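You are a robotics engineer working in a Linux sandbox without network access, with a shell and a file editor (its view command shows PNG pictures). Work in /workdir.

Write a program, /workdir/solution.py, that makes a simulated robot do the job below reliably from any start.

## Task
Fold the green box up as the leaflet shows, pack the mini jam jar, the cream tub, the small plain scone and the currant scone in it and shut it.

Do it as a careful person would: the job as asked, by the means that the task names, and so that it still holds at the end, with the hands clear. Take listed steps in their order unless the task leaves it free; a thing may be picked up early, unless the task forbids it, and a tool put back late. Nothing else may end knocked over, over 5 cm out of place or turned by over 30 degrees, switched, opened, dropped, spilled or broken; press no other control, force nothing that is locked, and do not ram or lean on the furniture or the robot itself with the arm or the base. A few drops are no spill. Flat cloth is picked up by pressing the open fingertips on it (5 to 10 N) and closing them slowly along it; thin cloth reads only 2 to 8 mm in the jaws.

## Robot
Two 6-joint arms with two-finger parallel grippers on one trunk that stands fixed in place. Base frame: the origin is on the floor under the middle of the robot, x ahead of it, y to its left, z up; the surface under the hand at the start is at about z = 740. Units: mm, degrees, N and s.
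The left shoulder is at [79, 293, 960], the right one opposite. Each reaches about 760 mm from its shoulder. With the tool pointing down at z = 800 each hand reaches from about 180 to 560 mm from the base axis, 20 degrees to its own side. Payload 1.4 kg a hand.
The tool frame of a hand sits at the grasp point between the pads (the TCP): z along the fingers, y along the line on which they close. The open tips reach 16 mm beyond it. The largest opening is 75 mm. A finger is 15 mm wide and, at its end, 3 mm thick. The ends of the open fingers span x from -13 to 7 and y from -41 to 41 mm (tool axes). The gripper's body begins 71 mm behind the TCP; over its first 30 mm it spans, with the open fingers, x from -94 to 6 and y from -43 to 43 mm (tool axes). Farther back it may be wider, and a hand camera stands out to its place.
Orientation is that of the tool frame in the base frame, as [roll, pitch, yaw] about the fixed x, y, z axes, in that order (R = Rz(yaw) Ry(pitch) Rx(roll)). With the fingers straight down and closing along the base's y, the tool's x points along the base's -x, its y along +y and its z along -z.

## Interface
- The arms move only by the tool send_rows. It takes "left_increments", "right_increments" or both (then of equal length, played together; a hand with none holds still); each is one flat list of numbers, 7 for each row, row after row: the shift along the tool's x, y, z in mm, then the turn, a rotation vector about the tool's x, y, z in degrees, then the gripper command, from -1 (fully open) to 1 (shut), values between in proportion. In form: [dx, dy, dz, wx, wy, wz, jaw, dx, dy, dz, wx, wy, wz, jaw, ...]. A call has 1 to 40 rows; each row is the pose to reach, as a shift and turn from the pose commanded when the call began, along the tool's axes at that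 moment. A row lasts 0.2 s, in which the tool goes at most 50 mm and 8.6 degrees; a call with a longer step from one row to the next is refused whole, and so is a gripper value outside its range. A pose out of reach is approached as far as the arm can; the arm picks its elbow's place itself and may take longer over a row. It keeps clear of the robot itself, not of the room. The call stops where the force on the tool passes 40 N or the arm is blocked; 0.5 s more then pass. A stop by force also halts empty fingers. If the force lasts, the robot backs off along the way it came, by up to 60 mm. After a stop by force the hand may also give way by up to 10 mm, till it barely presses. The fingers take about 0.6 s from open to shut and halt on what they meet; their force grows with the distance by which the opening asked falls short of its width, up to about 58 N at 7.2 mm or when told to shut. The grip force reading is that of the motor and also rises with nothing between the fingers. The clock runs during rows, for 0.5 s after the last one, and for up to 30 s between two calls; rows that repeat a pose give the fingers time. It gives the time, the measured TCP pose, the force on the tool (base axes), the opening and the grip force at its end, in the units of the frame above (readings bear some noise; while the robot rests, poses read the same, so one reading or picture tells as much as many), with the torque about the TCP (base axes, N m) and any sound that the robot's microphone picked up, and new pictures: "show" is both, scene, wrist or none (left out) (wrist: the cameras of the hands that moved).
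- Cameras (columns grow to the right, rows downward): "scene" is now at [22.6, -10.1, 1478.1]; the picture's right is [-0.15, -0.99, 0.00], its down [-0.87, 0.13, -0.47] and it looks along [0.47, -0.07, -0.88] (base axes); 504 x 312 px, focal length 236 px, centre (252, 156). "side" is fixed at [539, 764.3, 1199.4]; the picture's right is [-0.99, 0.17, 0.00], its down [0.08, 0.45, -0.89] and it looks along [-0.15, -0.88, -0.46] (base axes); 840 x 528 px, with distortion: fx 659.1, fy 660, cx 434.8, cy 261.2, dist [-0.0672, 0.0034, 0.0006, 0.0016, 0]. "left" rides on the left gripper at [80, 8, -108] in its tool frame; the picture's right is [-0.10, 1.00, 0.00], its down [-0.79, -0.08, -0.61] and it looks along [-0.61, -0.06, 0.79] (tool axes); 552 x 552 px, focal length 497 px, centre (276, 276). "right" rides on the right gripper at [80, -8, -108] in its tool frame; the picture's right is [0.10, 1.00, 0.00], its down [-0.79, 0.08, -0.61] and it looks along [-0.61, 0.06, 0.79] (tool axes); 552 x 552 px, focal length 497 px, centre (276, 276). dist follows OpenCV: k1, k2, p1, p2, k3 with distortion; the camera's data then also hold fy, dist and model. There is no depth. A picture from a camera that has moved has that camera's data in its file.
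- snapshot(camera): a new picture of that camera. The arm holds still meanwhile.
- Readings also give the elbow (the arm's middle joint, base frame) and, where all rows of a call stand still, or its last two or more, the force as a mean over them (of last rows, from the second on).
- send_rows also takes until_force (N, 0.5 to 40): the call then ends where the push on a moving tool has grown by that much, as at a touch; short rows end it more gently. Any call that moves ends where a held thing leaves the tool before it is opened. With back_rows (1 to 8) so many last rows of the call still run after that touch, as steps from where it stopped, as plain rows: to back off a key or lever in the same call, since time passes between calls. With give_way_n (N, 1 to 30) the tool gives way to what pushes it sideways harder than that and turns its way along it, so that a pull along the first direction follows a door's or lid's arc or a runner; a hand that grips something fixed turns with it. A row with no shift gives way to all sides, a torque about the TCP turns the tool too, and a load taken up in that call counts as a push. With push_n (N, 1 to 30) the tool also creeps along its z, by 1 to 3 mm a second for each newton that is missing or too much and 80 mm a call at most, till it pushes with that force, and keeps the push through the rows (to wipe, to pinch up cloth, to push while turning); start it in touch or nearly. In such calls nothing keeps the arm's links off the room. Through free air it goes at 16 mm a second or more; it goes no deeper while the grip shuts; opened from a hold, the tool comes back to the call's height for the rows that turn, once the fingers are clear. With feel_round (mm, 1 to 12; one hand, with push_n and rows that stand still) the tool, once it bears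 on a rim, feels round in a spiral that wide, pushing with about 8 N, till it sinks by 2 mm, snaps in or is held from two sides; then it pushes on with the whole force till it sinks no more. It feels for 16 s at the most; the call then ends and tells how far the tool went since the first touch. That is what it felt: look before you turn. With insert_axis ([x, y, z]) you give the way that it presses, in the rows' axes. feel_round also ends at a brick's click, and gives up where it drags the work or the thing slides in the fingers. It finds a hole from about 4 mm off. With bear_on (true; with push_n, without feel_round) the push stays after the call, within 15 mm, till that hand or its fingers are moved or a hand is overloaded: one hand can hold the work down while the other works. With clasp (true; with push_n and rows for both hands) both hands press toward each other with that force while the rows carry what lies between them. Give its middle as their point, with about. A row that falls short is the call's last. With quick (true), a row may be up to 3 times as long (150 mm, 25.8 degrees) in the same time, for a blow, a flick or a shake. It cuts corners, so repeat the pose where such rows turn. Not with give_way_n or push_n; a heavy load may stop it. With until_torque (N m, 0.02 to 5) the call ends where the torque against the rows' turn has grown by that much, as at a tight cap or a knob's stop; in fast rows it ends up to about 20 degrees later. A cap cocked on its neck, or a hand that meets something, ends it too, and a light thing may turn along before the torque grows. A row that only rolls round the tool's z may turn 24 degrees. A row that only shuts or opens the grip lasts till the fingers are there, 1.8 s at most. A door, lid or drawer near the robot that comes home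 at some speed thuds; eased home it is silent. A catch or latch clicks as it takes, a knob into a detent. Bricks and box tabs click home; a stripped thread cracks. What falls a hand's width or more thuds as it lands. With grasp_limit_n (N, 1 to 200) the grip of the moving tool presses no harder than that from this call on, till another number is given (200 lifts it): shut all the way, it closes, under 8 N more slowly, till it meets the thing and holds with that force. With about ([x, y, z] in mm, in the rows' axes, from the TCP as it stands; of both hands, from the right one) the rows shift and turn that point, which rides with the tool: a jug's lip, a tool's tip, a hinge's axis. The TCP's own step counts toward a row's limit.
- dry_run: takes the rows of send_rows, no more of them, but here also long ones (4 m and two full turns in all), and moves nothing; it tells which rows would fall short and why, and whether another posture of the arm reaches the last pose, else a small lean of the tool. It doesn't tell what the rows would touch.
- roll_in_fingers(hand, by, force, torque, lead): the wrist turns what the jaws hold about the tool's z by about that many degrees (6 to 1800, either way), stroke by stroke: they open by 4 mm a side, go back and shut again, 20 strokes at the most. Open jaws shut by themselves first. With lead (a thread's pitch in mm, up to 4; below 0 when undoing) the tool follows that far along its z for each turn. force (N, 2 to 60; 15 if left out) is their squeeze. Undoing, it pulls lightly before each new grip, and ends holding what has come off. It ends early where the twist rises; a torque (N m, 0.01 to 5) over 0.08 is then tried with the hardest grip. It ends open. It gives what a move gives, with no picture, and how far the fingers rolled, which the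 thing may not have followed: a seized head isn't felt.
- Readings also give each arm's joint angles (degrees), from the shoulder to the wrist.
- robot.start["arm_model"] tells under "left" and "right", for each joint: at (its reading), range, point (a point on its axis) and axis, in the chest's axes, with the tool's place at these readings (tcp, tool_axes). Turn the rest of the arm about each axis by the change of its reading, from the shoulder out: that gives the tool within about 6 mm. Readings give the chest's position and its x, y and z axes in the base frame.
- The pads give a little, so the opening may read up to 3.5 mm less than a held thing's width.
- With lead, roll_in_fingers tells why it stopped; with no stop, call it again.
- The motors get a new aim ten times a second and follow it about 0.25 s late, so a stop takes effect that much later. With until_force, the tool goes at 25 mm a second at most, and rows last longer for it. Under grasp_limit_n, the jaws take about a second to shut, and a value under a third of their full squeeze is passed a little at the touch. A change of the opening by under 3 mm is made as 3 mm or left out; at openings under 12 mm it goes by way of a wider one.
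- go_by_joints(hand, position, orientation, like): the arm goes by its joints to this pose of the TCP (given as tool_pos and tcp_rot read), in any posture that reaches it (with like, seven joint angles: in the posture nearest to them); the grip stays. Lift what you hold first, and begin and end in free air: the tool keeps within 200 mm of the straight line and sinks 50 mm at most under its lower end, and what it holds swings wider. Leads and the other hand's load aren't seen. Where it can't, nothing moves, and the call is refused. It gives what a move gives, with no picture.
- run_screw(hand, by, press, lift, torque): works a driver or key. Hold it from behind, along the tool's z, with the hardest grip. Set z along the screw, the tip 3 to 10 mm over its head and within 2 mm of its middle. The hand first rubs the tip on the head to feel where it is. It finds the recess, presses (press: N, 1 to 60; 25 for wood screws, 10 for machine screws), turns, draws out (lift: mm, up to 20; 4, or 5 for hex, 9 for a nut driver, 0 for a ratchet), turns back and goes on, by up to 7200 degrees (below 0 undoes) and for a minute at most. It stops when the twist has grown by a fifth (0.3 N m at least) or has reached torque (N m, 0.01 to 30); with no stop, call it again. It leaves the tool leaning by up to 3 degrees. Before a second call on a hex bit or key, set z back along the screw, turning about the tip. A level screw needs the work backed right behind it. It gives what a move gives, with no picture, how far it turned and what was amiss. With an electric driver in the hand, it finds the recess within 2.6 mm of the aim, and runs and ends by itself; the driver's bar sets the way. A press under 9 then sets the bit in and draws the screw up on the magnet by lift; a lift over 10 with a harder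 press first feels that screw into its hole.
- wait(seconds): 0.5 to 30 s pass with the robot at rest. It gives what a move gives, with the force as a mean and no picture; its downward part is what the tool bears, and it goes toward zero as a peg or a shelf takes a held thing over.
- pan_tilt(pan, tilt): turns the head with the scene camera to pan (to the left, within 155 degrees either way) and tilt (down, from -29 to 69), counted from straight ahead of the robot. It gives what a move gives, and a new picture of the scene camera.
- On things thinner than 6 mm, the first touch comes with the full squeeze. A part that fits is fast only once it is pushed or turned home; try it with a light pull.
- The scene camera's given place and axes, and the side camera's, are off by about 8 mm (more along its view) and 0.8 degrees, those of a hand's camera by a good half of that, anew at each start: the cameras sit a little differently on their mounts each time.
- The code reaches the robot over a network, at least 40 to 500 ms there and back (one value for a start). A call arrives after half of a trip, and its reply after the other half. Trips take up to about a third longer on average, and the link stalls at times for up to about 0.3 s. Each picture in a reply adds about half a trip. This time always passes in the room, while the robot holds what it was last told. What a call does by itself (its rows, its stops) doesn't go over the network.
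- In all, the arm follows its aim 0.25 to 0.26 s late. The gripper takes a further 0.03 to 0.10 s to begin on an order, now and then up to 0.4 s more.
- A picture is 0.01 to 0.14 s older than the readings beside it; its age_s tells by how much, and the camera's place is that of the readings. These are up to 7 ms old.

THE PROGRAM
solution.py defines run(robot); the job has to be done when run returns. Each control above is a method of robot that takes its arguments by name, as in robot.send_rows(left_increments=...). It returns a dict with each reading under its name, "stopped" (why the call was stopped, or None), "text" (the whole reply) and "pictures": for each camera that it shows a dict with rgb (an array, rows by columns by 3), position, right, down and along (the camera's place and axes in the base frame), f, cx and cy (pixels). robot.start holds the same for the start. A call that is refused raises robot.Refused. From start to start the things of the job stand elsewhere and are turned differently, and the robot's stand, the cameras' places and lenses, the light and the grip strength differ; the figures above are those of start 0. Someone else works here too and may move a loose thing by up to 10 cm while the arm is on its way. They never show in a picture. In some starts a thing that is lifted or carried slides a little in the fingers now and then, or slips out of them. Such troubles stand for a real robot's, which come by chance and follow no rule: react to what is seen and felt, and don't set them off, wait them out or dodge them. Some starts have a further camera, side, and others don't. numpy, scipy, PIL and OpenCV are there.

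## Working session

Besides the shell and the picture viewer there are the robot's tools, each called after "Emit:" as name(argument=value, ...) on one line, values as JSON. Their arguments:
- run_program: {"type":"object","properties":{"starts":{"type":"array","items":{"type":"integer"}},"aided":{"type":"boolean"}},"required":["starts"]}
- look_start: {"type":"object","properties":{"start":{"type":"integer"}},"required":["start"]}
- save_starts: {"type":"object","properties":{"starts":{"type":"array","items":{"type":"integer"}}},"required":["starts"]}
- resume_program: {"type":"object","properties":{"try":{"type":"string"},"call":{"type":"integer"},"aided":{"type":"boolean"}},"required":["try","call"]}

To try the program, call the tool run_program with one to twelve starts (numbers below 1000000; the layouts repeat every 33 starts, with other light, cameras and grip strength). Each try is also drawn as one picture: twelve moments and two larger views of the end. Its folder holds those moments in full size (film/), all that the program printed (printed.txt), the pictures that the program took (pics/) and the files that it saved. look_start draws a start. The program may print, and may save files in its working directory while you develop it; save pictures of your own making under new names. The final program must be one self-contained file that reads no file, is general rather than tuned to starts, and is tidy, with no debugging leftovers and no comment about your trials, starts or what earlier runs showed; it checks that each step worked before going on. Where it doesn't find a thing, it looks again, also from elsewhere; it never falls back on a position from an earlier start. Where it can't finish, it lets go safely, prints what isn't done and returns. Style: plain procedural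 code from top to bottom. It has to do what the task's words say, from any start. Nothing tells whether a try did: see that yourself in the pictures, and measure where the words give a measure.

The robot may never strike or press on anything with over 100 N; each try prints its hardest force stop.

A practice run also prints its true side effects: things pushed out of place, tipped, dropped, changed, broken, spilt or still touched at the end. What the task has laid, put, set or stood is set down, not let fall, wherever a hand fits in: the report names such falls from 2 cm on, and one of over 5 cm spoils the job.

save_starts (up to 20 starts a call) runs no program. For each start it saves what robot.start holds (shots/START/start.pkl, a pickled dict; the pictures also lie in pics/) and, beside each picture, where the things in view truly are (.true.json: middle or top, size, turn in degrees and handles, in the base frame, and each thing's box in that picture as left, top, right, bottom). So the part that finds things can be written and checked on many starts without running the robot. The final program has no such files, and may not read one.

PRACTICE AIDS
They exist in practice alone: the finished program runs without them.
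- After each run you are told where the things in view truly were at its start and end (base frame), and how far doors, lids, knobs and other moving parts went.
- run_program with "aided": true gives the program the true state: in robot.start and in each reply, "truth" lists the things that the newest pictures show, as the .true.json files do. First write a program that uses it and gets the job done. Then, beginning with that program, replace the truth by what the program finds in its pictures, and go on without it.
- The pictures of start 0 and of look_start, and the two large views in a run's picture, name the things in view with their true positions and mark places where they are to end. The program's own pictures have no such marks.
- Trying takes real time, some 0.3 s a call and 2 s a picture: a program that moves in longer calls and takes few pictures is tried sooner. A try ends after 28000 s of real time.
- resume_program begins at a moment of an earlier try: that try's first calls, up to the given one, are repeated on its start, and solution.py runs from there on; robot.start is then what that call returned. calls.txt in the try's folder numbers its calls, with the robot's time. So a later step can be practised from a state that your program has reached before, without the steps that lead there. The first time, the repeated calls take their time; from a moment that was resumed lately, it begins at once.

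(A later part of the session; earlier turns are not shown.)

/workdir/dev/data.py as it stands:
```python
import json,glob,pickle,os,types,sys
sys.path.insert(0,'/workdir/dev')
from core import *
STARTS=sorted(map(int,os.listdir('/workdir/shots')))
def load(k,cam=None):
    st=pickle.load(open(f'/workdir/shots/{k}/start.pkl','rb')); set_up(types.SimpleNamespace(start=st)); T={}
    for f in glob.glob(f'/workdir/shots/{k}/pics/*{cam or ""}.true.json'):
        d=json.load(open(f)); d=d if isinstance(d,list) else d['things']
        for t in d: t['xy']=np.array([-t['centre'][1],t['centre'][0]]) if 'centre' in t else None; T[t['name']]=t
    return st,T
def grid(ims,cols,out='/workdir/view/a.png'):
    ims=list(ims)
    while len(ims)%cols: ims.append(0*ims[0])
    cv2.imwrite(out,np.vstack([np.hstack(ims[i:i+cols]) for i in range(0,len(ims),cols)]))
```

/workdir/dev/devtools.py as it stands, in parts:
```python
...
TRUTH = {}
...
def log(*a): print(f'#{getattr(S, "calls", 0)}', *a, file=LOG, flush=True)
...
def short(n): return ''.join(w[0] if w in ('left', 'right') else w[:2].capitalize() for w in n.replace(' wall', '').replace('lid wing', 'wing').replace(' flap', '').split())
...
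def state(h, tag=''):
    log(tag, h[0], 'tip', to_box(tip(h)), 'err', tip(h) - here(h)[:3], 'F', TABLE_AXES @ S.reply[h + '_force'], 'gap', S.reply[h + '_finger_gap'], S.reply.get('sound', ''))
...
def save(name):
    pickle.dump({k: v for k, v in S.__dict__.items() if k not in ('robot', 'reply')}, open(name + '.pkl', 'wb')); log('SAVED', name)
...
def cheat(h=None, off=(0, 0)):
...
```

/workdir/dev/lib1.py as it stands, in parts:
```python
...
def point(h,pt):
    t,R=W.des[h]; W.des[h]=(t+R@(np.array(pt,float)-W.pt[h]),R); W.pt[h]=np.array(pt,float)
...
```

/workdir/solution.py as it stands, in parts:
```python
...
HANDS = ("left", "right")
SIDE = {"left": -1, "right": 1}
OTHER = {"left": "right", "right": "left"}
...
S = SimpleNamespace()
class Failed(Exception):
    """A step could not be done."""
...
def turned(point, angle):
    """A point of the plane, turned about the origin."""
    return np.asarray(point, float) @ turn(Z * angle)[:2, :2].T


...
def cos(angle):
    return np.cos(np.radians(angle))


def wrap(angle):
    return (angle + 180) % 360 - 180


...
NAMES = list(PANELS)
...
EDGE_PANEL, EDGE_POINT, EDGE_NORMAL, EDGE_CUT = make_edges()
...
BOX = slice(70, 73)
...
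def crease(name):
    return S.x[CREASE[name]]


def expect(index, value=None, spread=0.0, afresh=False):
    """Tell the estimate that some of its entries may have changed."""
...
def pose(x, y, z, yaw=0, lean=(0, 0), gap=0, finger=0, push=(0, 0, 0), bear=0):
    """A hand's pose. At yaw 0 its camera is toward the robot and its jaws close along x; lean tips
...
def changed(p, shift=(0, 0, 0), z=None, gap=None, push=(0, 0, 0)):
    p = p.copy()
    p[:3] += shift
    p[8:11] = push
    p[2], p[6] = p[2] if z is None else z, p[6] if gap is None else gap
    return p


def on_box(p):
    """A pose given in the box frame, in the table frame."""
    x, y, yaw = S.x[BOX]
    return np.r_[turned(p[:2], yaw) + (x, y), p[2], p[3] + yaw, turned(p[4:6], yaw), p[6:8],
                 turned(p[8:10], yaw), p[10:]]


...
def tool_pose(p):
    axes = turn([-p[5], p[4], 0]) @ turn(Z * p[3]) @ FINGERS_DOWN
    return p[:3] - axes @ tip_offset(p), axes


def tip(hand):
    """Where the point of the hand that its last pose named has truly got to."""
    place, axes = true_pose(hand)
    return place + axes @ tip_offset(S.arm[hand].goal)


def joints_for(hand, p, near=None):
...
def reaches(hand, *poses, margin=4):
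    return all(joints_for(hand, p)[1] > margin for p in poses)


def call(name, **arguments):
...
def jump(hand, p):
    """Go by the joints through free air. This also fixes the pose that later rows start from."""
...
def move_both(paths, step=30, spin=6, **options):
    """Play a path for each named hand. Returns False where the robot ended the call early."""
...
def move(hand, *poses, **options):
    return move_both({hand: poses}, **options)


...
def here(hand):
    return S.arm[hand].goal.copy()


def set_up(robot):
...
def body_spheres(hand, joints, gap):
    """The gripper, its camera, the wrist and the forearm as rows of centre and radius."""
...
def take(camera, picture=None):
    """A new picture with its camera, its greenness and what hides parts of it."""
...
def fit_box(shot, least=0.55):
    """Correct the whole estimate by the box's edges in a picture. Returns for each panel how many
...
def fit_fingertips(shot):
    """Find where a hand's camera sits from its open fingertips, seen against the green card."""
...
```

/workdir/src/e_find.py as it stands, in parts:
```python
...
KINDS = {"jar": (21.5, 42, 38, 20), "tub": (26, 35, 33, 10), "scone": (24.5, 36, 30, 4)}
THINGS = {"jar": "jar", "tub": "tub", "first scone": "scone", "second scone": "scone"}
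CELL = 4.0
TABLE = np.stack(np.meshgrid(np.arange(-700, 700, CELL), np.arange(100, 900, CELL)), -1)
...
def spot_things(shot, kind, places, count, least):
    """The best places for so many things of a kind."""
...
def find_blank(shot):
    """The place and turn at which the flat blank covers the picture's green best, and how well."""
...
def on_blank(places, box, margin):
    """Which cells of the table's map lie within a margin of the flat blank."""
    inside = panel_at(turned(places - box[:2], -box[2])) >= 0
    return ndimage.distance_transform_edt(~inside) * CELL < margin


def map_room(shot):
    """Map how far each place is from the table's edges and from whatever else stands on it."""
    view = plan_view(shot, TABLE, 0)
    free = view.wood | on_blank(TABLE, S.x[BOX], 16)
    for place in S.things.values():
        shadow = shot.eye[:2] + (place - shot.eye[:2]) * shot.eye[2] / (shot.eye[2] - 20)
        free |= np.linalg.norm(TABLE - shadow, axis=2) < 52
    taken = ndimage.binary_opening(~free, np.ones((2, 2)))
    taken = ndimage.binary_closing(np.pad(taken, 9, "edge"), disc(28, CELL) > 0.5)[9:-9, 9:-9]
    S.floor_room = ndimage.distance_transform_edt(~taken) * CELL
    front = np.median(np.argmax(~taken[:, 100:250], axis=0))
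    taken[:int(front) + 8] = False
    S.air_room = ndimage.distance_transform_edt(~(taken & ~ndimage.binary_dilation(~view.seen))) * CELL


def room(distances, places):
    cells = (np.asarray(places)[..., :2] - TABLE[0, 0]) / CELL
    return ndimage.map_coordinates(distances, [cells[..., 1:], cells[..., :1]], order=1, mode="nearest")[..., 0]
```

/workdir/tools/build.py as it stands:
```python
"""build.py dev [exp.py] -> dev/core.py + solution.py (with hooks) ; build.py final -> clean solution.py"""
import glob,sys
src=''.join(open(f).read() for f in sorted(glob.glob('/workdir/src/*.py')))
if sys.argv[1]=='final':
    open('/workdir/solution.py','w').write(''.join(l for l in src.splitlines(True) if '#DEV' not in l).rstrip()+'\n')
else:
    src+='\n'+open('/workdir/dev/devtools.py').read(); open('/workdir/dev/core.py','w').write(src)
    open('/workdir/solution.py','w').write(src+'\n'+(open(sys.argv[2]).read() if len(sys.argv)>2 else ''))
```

```bash
cd /workdir
cat > src/f_carry.py <<'E'
# ---------------------------------------------------------------- going about and looking

HEAD_TILT = 58
PLATFORM_Y, PLATFORM_HIGH = 160, 125


def eased(hand, p):
    """The pose, leant toward the hand's shoulder as far as its reach asks."""
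    way = S.arm[hand].links[0][:2] - p[:2]
    for extra in range(0, 60, 5):
        leant = p.copy()
        leant[4:6] += extra * way / np.linalg.norm(way)
        if reaches(hand, leant, margin=6):
            return leant
    return p


def route(hand, p, height):
    """Poses that lead up to a height, across, and down to a pose."""
    start, end = (changed(q, z=max(q[2], height)) for q in (here(hand), p))
    count = int(np.linalg.norm(end[:3] - start[:3]) / 80) + 2
    return [eased(hand, q) for q in np.linspace(start, end, count)] + [p]


def travel(hand, p, height=175):
    return move(hand, *route(hand, p, height), step=40, spin=7)


def rest_pose(hand):
    return pose(SIDE[hand] * 490, 215, 205, SIDE[hand] * -30, gap=75)


def rest(*hands):
    """Take hands out of the head camera's view of the table."""
    paths = {hand: route(hand, rest_pose(hand), 175) for hand in hands or HANDS
             if np.linalg.norm((here(hand) - rest_pose(hand))[:3]) > 30}
    if paths:
        move_both(paths, step=40, spin=7)


def viewpoint(hand, target, height, yaw, lean=(0, 0), sight=(-78, 0, 124)):
    """A pose, with the fingertips at a height, from which a hand's camera sees a point."""
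    way = S.arm[hand].links[0][:2] - target[:2]
    for extra in range(0, 55, 5):
        p = pose(*target, yaw, lean + extra * way / np.linalg.norm(way), 75)
        axes = tool_pose(p)[1]
        ray = axes @ sight
        eye = target + ray * (height - target[2] + (axes @ (78, 0, -124))[2]) / ray[2]
        p[:3] = eye + axes @ (-78, 0, 124)
        if ray[2] < -30 and reaches(hand, p, margin=7):
            return p
    return None


def look(*cameras):
    """Correct the estimate by new pictures. Returns the last one that fitted, if any."""
    fitted = None
    for camera in cameras:
        shot = take(camera)
        if camera != "scene" and not S.arm[camera].mounted and fit_fingertips(shot):
            shot = take(camera)
        fitted = shot if fit_box(shot) else fitted
    compare()  #DEV
    return fitted


def look_from(hand, point, height, yaw, lean=(0, 0), over=130):
    """Look at a point of the box with a hand's camera. The yaw is for the right hand."""
    s = SIDE[hand]
    p = viewpoint(hand, on_box(pose(*point))[:3], height, s * yaw, np.multiply(lean, (s, 1)))
    if p is None:
        return None
    travel(hand, p, max(over, height))
    return look(hand)


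def locate_blank():
    """Find the flat blank with the head camera."""
    rest()
    for _ in range(3):
        shot = take("scene")
        score, box = find_blank(shot)
        if score > 0.5:
            expect(BOX, box, [8, 8, 2], afresh=True)
            fit_box(shot)
            compare()  #DEV
            return shot
    raise Failed("the flat box is not to be seen")


def calibrate(hand, views):
    """Learn an arm's errors from pictures of the flat blank in several postures."""
    s, turn_of = SIDE[hand], S.x[BOX][2]
    seen = [look_from(hand, (*turned((s * x, y), -turn_of) + (0, 45), 0), height, yaw, lean)
            for x, y, height, yaw, lean in views]
    if sum(shot is not None for shot in seen) < len(views) // 2:
        raise Failed(f"the {hand} hand's camera does not find the box")


# ---------------------------------------------------------------- picking and placing

TIPS_UP = 12


def spot_all(shot, names):
    """Note where the named things stand. Returns the names of those that did not show."""
    missing = []
    for kind in KINDS:
        wanted = [name for name in names if THINGS[name] == kind]
        known = [S.things[name] for name in S.things if THINGS[name] == kind and name not in wanted]
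        found = spot_things(shot, kind, TABLE, len(wanted) + len(known), 0.35) if wanted else []
        found = [p for p in found if all(np.linalg.norm(p - q) > 35 for q in known)][:len(wanted)]
        if len(found) == 2 and wanted[0] in S.things:
            found.sort(key=lambda p: np.linalg.norm(p - S.things[wanted[0]]))
        S.things.update(zip(wanted, found))
        missing += wanted[len(found):]
    log("spotted", {n: S.things[n].round() for n in names if n not in missing}, missing)  #DEV
    return missing


def find_things(names):
    """Find things with the head camera, turning it to either side if need be."""
    rest()
    missing = spot_all(take("scene"), names)
    for pan in (25, -25, 0) if missing else ():
        shot = take("scene", call("pan_tilt", pan=pan, tilt=HEAD_TILT)["pictures"]["scene"])
        missing = spot_all(shot, missing)
    if missing:
        raise Failed(f"the {missing[0]} is not to be seen")


def spot_closely(hand, name, span, least):
    """Where a thing stands by a hand's camera, within a span of where it is thought to be."""
    steps = np.arange(-span - 75, span + 75, 1.5)
    places = S.things[name] + np.stack(np.meshgrid(steps, steps), -1)
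    found = spot_things(take(hand), THINGS[name], places, 2, least)
    others = [S.things[other] for other in S.things if other != name]
    found = [p for p in found if abs(p - S.things[name]).max() < span
             and all(np.linalg.norm(p - q) > 25 for q in others)]
    log("close", name, [p - S.things[name] for p in found], found)  #DEV
    return found[0] if found else None


def grasp_pose(place, yaw, lean, gap=75, z=TIPS_UP):
    """Jaws round an upright thing, the hand leaning toward its camera."""
    ahead = turned((0, 12 * np.tan(np.radians(lean - 21))), yaw)
    return pose(*place + ahead, z, yaw, turned((0, -lean), yaw), gap)


def crowding(hand, p, name):
    """By how many mm a hand in a pose comes too near to anything but the named thing."""
    joints, margin = joints_for(hand, p)
    if margin < 5 or not reaches(hand, changed(p, (0, 0, 50))):
        return np.inf
    spheres = body_spheres(hand, joints, p[6])[:-7]
    centres, radii = spheres[:, :3], spheres[:, 3]
    gaps = [np.hypot(room(S.air_room, centres), np.maximum(centres[:, 2] - 145, 0)) - 12,
            np.hypot(*np.maximum(centres[:, 1:] - (PLATFORM_Y, PLATFORM_HIGH), 0).T) - 12]
    gaps += [np.hypot(np.maximum(np.linalg.norm(centres[:, :2] - place, axis=1) - 26, 0),
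                      np.maximum(centres[:, 2] - 42, 0)) - 6
             for other, place in S.things.items() if other != name]
    if crease("back") > 45:
        local = abs(turned(centres[:, :2] - S.x[BOX][:2], -S.x[BOX][2]))
        gaps.append(np.linalg.norm(np.maximum(np.c_[local, centres[:, 2]] - (110, 65, 70), 0), axis=1) - 8)
    return sum(max((radii - gap).max(), 0) for gap in gaps)


def best_grasp(name, place, hands, leans):
    """Cost, hand, yaw and lean of the best way to hold a thing at a place."""
    options = []
    for hand in hands:
        out = place - S.arm[hand].links[0][:2]
        heading = np.degrees(np.arctan2(-out[0], out[1]))
        options += [(crowding(hand, grasp_pose(place, heading + twist, lean), name) + abs(twist) / 20
                     + abs(lean - 22) / 15 + np.linalg.norm(out) / 200, hand, heading + twist, lean)
                    for twist in (0, 20, -20, 45, -45, 70, -70, 90, -90) for lean in leans]
    return min(options)


def holds(hand, name):
    return S.reply[hand + "_finger_gap"] > 22 and S.reply[hand + "_finger_gap"] < 66


def set_jaws(hand, gap, **options):
    move(hand, *[changed(here(hand), gap=gap)] * 6, **options)


def pick(name, hands, leans):
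    """Take a thing up, looking for it anew if it has gone. Returns the hand and its lean."""
    for attempt in range(6):
        if attempt:
            find_things([name])
        cost, hand, yaw, lean = best_grasp(name, S.things[name], hands, leans)
        log("grasp", name, round(cost, 1), hand, round(yaw), lean)  #DEV
        if np.isinf(cost):
            return None
        rest(OTHER[hand])
        view = viewpoint(hand, np.r_[S.things[name], 30], 150, yaw, sight=(-45, 0, 124))
        travel(hand, view)
        place = spot_closely(hand, name, 60, 0.3)
        if place is None:
            continue
        S.things[name], p = place, grasp_pose(place, yaw, lean)
        if np.isinf(crowding(hand, p, name)):
            continue
        travel(hand, changed(p, z=58), 100)
        if spot_closely(hand, name, 14, 0.2) is None:
            continue
        move(hand, p, step=12)
        if tip(hand)[2] < TIPS_UP + 8:
            set_jaws(hand, 0, grasp_limit_n=KINDS[THINGS[name]][3])
            state(hand, "closed " + name)  #DEV
            move(hand, changed(p, z=58, gap=0), step=12)
            if holds(hand, name):
                return hand, lean
        set_jaws(hand, 75, grasp_limit_n=200)
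    raise Failed(f"the {name} could not be picked up")


def put(hand, name, p, height):
    """Carry the held thing over at a height and set it down. Returns whether it came along."""
    if not move(hand, *route(hand, changed(p, z=height, gap=0), height), step=22, spin=5):
        call("wait", seconds=1)
    if holds(hand, name):
        move(hand, *route(hand, changed(p, z=height, gap=0), height), changed(p, (0, 0, -1), gap=0), step=12)
    arrived = holds(hand, name)
    state(hand, "put " + name)  #DEV
    set_jaws(hand, 2 * KINDS[THINGS[name]][0] + 11, grasp_limit_n=200)
    move(hand, eased(hand, changed(here(hand), z=max(height, 70))), step=20)
    return arrived


# ---------------------------------------------------------------- making room

OUTLINE = EDGE_POINT[EDGE_CUT][::3, :2]
# Where leaning grippers come low while they fold: half width, and from and to in y.
WORK_ZONES = ((405, -95, 150), (330, -190, 225))


def blank_crowding(box):
    """How badly the flat blank, and the hands that work on it, fit at a place."""
    points = turned(OUTLINE, box[2]) + box[:2]
    hands = np.array([(-300, 30), (300, 30), (-175, 185), (175, 185)]) + box[:2]
    return (np.sum(np.maximum(22 - room(S.air_room, points), 0) ** 2)
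            + np.sum(np.maximum(PLATFORM_Y + 10 - points[:, 1], 0) ** 2)
            + np.sum(np.maximum((80, 80, 40, 40) - room(S.air_room, hands), 0) ** 2))


def choose_site():
    sites = [np.array([x, y, 0.0]) for x in range(-120, 81, 10) for y in range(375, 411, 5)]
    return min(sites, key=lambda b: blank_crowding(b) + 0.05 * b[0] ** 2 + 0.5 * (b[1] - 390) ** 2)


def next_stage(box, site):
    """Where to drag the blank next on its way to the site."""
    way = np.r_[site[:2] - box[:2], wrap(site[2] - box[2])]
    stages = np.ceil(max(np.linalg.norm(way[:2]) / 60, abs(way[2]) / 16))
    if stages <= 1:
        return box + way
    shifts = [np.array([x, y, 0]) for x in range(-40, 41, 10) for y in range(-40, 41, 10)]
    return box + way / stages + min(shifts, key=lambda d: blank_crowding(box + way / stages + d) + d @ d)


def in_the_way(site, margin):
    """The cells of the table's map that the blank crosses on its way or that the folding needs."""
    box, cells = S.x[BOX], on_blank(TABLE, S.x[BOX], margin + 30)
    for _ in range(14):
        box = next_stage(box, site)
        cells |= on_blank(TABLE, box, margin + 35)
    x, y = (TABLE - site[:2]).transpose(2, 0, 1)
    for half, near, far in WORK_ZONES:
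        cells |= (abs(x) < half + margin) & (y > near - margin) & (y < far + margin)
    return cells


def park(name, barred, lean_wanted):
    """Move a thing to the nearest free place from which it can be packed."""
    for _ in range(4):
        held = pick(name, HANDS, (0, 12, 22, 32, 42, 50))
        if held is None:
            raise Failed(f"the {name} is out of reach")
        hand, lean = held
        places = TABLE[::3, ::3].reshape(-1, 2)
        costs = np.linalg.norm(places - S.things[name], axis=1) / 10 + 1000 * barred[::3, ::3].ravel()
        costs += 5 * np.maximum(60 - room(S.floor_room, places), 0) + np.maximum(100 - room(S.air_room, places), 0)
        span = np.linalg.norm(places - S.arm[hand].links[0][:2], axis=1)
        costs += np.maximum(span - 500 - 3.5 * min(lean, lean_wanted), 0) + np.maximum(340 - places[:, 1], 0)
        for other in S.things.keys() - {name}:
            costs += 3 * np.maximum(110 - np.linalg.norm(places - S.things[other], axis=1), 0)
        options = [(best_grasp(name, places[k], [hand], [lean]), k) for k in np.argsort(costs)[:48:6]]
        (_, _, yaw, _), k = min(options, key=lambda option: option[0][0] + costs[option[1]])
        log("park", name, places[k], round(costs[k]))  #DEV
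        if put(hand, name, grasp_pose(places[k], yaw, lean), 70):
            S.things[name] = places[k]
            return
        find_things([name])
    raise Failed(f"the {name} could not be moved")


def clear_site(site):
    """Move the things that are in the way of the folding."""
    for _ in range(8):
        find_things(list(THINGS))
        needed = in_the_way(site, 0)
        names = [name for name in THINGS if room(1.0 * needed, S.things[name]) > 0.5]
        if not names:
            return
        name = min(names, key=lambda n: best_grasp(n, S.things[n], HANDS, (22, 42))[0])
        park(name, in_the_way(site, 18), SLOTS_IN_BOX[name][1])
    raise Failed("there is no room to fold the box")


def drag(goal):
    """Slide the blank with a pressing fingertip of each hand. It follows them only in part."""
    box, options = S.x[BOX].copy(), []
    spots = [np.array(p) for p in ((-165, 0), (165, 0), (0, 195), (0, -65), (-60, 70), (60, 70))]
    strokes = {hand: [] for hand in HANDS}
    for hand in HANDS:
        for spot in spots:
            a, b = turned(spot, box[2]) + box[:2], turned(spot, goal[2]) + goal[:2]
            ends = [eased(hand, pose(*q, 3, 0, (SIDE[hand] * 25, 0))) for q in (a - 0.2 * (b - a), b + 0.3 * (b - a))]
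            if min(a[1], b[1]) > S.table_front + 25 and all(crowding(hand, q, None) < 12 for q in ends):
                strokes[hand].append(ends)
    options = [(left, right) for left in strokes["left"] for right in strokes["right"]
               if min(right[k][0] - left[k][0] for k in (0, 1)) > 60]
    if not options:
        raise Failed("the hands do not reach the flat box")
    pair = dict(zip(HANDS, max(options, key=lambda o: np.linalg.norm((o[0][0] - o[1][0])[:2]))))
    move_both({hand: route(hand, changed(a, z=12), 120) for hand, (a, b) in pair.items()}, step=35, spin=7)
    move_both({hand: [a, changed(a, push=-7 * Z)] for hand, (a, b) in pair.items()}, step=8)
    pull = {hand: 3.5 * (b - a)[:3] / max(np.linalg.norm((b - a)[:3]), 10) - 7 * Z for hand, (a, b) in pair.items()}
    count = int(max(np.linalg.norm((b - a)[:3]) for a, b in pair.values()) / 9) + 2
    move_both({hand: [changed(q, push=pull[hand]) for q in np.linspace(a, b, count)] + [changed(b, push=-7 * Z)]
               for hand, (a, b) in pair.items()}, step=12)
    move_both({hand: [b, changed(b, z=40)] for hand, (a, b) in pair.items()}, step=15)
    log("dragged", box, "->", goal)  #DEV


def bring_blank(site):
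    """Drag the blank to the site, with its lid away from the robot."""
    for attempt in range(22):
        locate_blank()
        slack = 1 + attempt // 8
        if np.linalg.norm(S.x[BOX][:2] - site[:2]) < 9 * slack and abs(wrap(S.x[BOX][2])) < 3 * slack:
            S.x[BOX.start + 2] = wrap(S.x[BOX][2])
            return
        clear_site(site)
        drag(next_stage(S.x[BOX], site))
    raise Failed("the flat box could not be slid into place")


def get_ready():
    """Look round, learn the arms' errors, and lay the blank out with room about it."""
    for hand in HANDS:
        jump(hand, rest_pose(hand))
    call("pan_tilt", pan=0, tilt=HEAD_TILT)
    locate_blank()
    for hand in HANDS:
        calibrate(hand, ((0, 20, 150, 0, (0, 0)), (60, -25, 110, 70, (0, 0)), (110, 15, 100, 0, (20, -10)),
                         (0, -35, 90, 100, (0, -15)), (80, 105, 100, -30, (10, -25))))
        rest(hand)
    shot = locate_blank()
    find_things(list(THINGS))
    map_room(shot)
    site = choose_site()
    log("site", site)  #DEV
    save("cal")  #DEV
    bring_blank(site)
    clear_site(site)


E
python3 - <<'E'
s=open('/workdir/src/e_find.py').read()
s=s.replace("""    front = np.median(np.argmax(~taken[:, 100:250], axis=0))
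    taken[:int(front) + 8] = False
""","""    front = int(np.percentile(np.argmax(~taken[:, 100:250], axis=0), 70))
    S.table_front = TABLE[front, 0, 1]
    taken[:front + 8] = False
""")
s=s.replace("""CELL = 4.0""","""# Each thing's place in the box, back row first, and how far the hand has to lean there.
SLOTS_IN_BOX = {"first scone": ((-52, 22), 42), "second scone": ((15, 23), 42),
                "tub": ((50, -21), 24), "jar": ((-19, -23), 24)}
CELL = 4.0""")
open('/workdir/src/e_find.py','w').write(s)
s=open('/workdir/dev/devtools.py').read()
s+='''
def true_name(n): return n[10:].replace(' wall top', ' top').replace(' wall', '').replace('lid wing', 'wing').replace(' flap', '').replace('lid tuck', 'tuck')
def compare(tag=''):
    "estimate against the truth of the newest picture"
    b = TRUTH.get('green box'); out = []; T = {true_name(n): t['now'] for n, t in TRUTH.items() if 'now' in t and n.startswith('green box')}
    if b: T['floor'] = b['tilt']; out.append(f"d{S.x[BOX] - (-b['centre'][1], b['centre'][0] - 61.5 * (1 - cos(b['tilt'])), b['yaw'] + 90)}")
    out += [f"{short(n)}={crease(n):.0f}" + (f"/{T[n]:.0f}" if n in T and abs(T[n] - crease(n)) > 1.5 else '' if n in T else '?') for n in NAMES if abs(crease(n)) > 1.5 or abs(T.get(n, 0)) > 1.5]
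    log('CMP', tag, S.x[BOX], *out)
'''
open('/workdir/dev/devtools.py','w').write(s)
E
cat > exp/e9.py <<'E'
def run(robot):
    set_up(robot); get_ready(); save('ready')
E
cat > tools/x.sh <<'E'
#!/bin/bash
# x.sh [exp.py] : build dev solution (src + dev hooks + optional experiment that redefines run)
cd /workdir; python3 tools/build.py dev $1
E
tools/x.sh exp/e9.py; python3 -c "import ast;ast.parse(open('/workdir/solution.py').read())"
```

```text
(no output)
```

```bash
cd /workdir; ls; ls src exp dev tools; wc -l src/*.py exp/lib.py dev/*.py
```

```text
dev
exp
pics
runs
shots
solution.py
src
start0
tools
view
dev:
__pycache__
body.py
core.py
data.py
devtools.py
fake.py
half.txt
kin.py
lib0.py
lib1.py
t_find.py
vis0.py

exp:
e1.py
e2.py
e3.py
e4.py
e5.py
e6.py
e7.py
e8.py
e9.py
lib.py

src:
a_base.py
b_model.py
c_move.py
d_see.py
e_find.py
f_carry.py

tools:
build.py
cal.py
cal2.py
cal3.py
fitall.py
geo.py
kp.py
last.sh
lg.sh
mont.py
outl.py
t.py
top.py
x.sh
    53 src/a_base.py
   212 src/b_model.py
   199 src/c_move.py
   239 src/d_see.py
   115 src/e_find.py
   371 src/f_carry.py
   184 exp/lib.py
    19 dev/body.py
  1298 dev/core.py
    14 dev/data.py
   108 dev/devtools.py
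    22 dev/fake.py
    26 dev/kin.py
    63 dev/lib0.py
    93 dev/lib1.py
    21 dev/t_find.py
    50 dev/vis0.py
  3087 total
```

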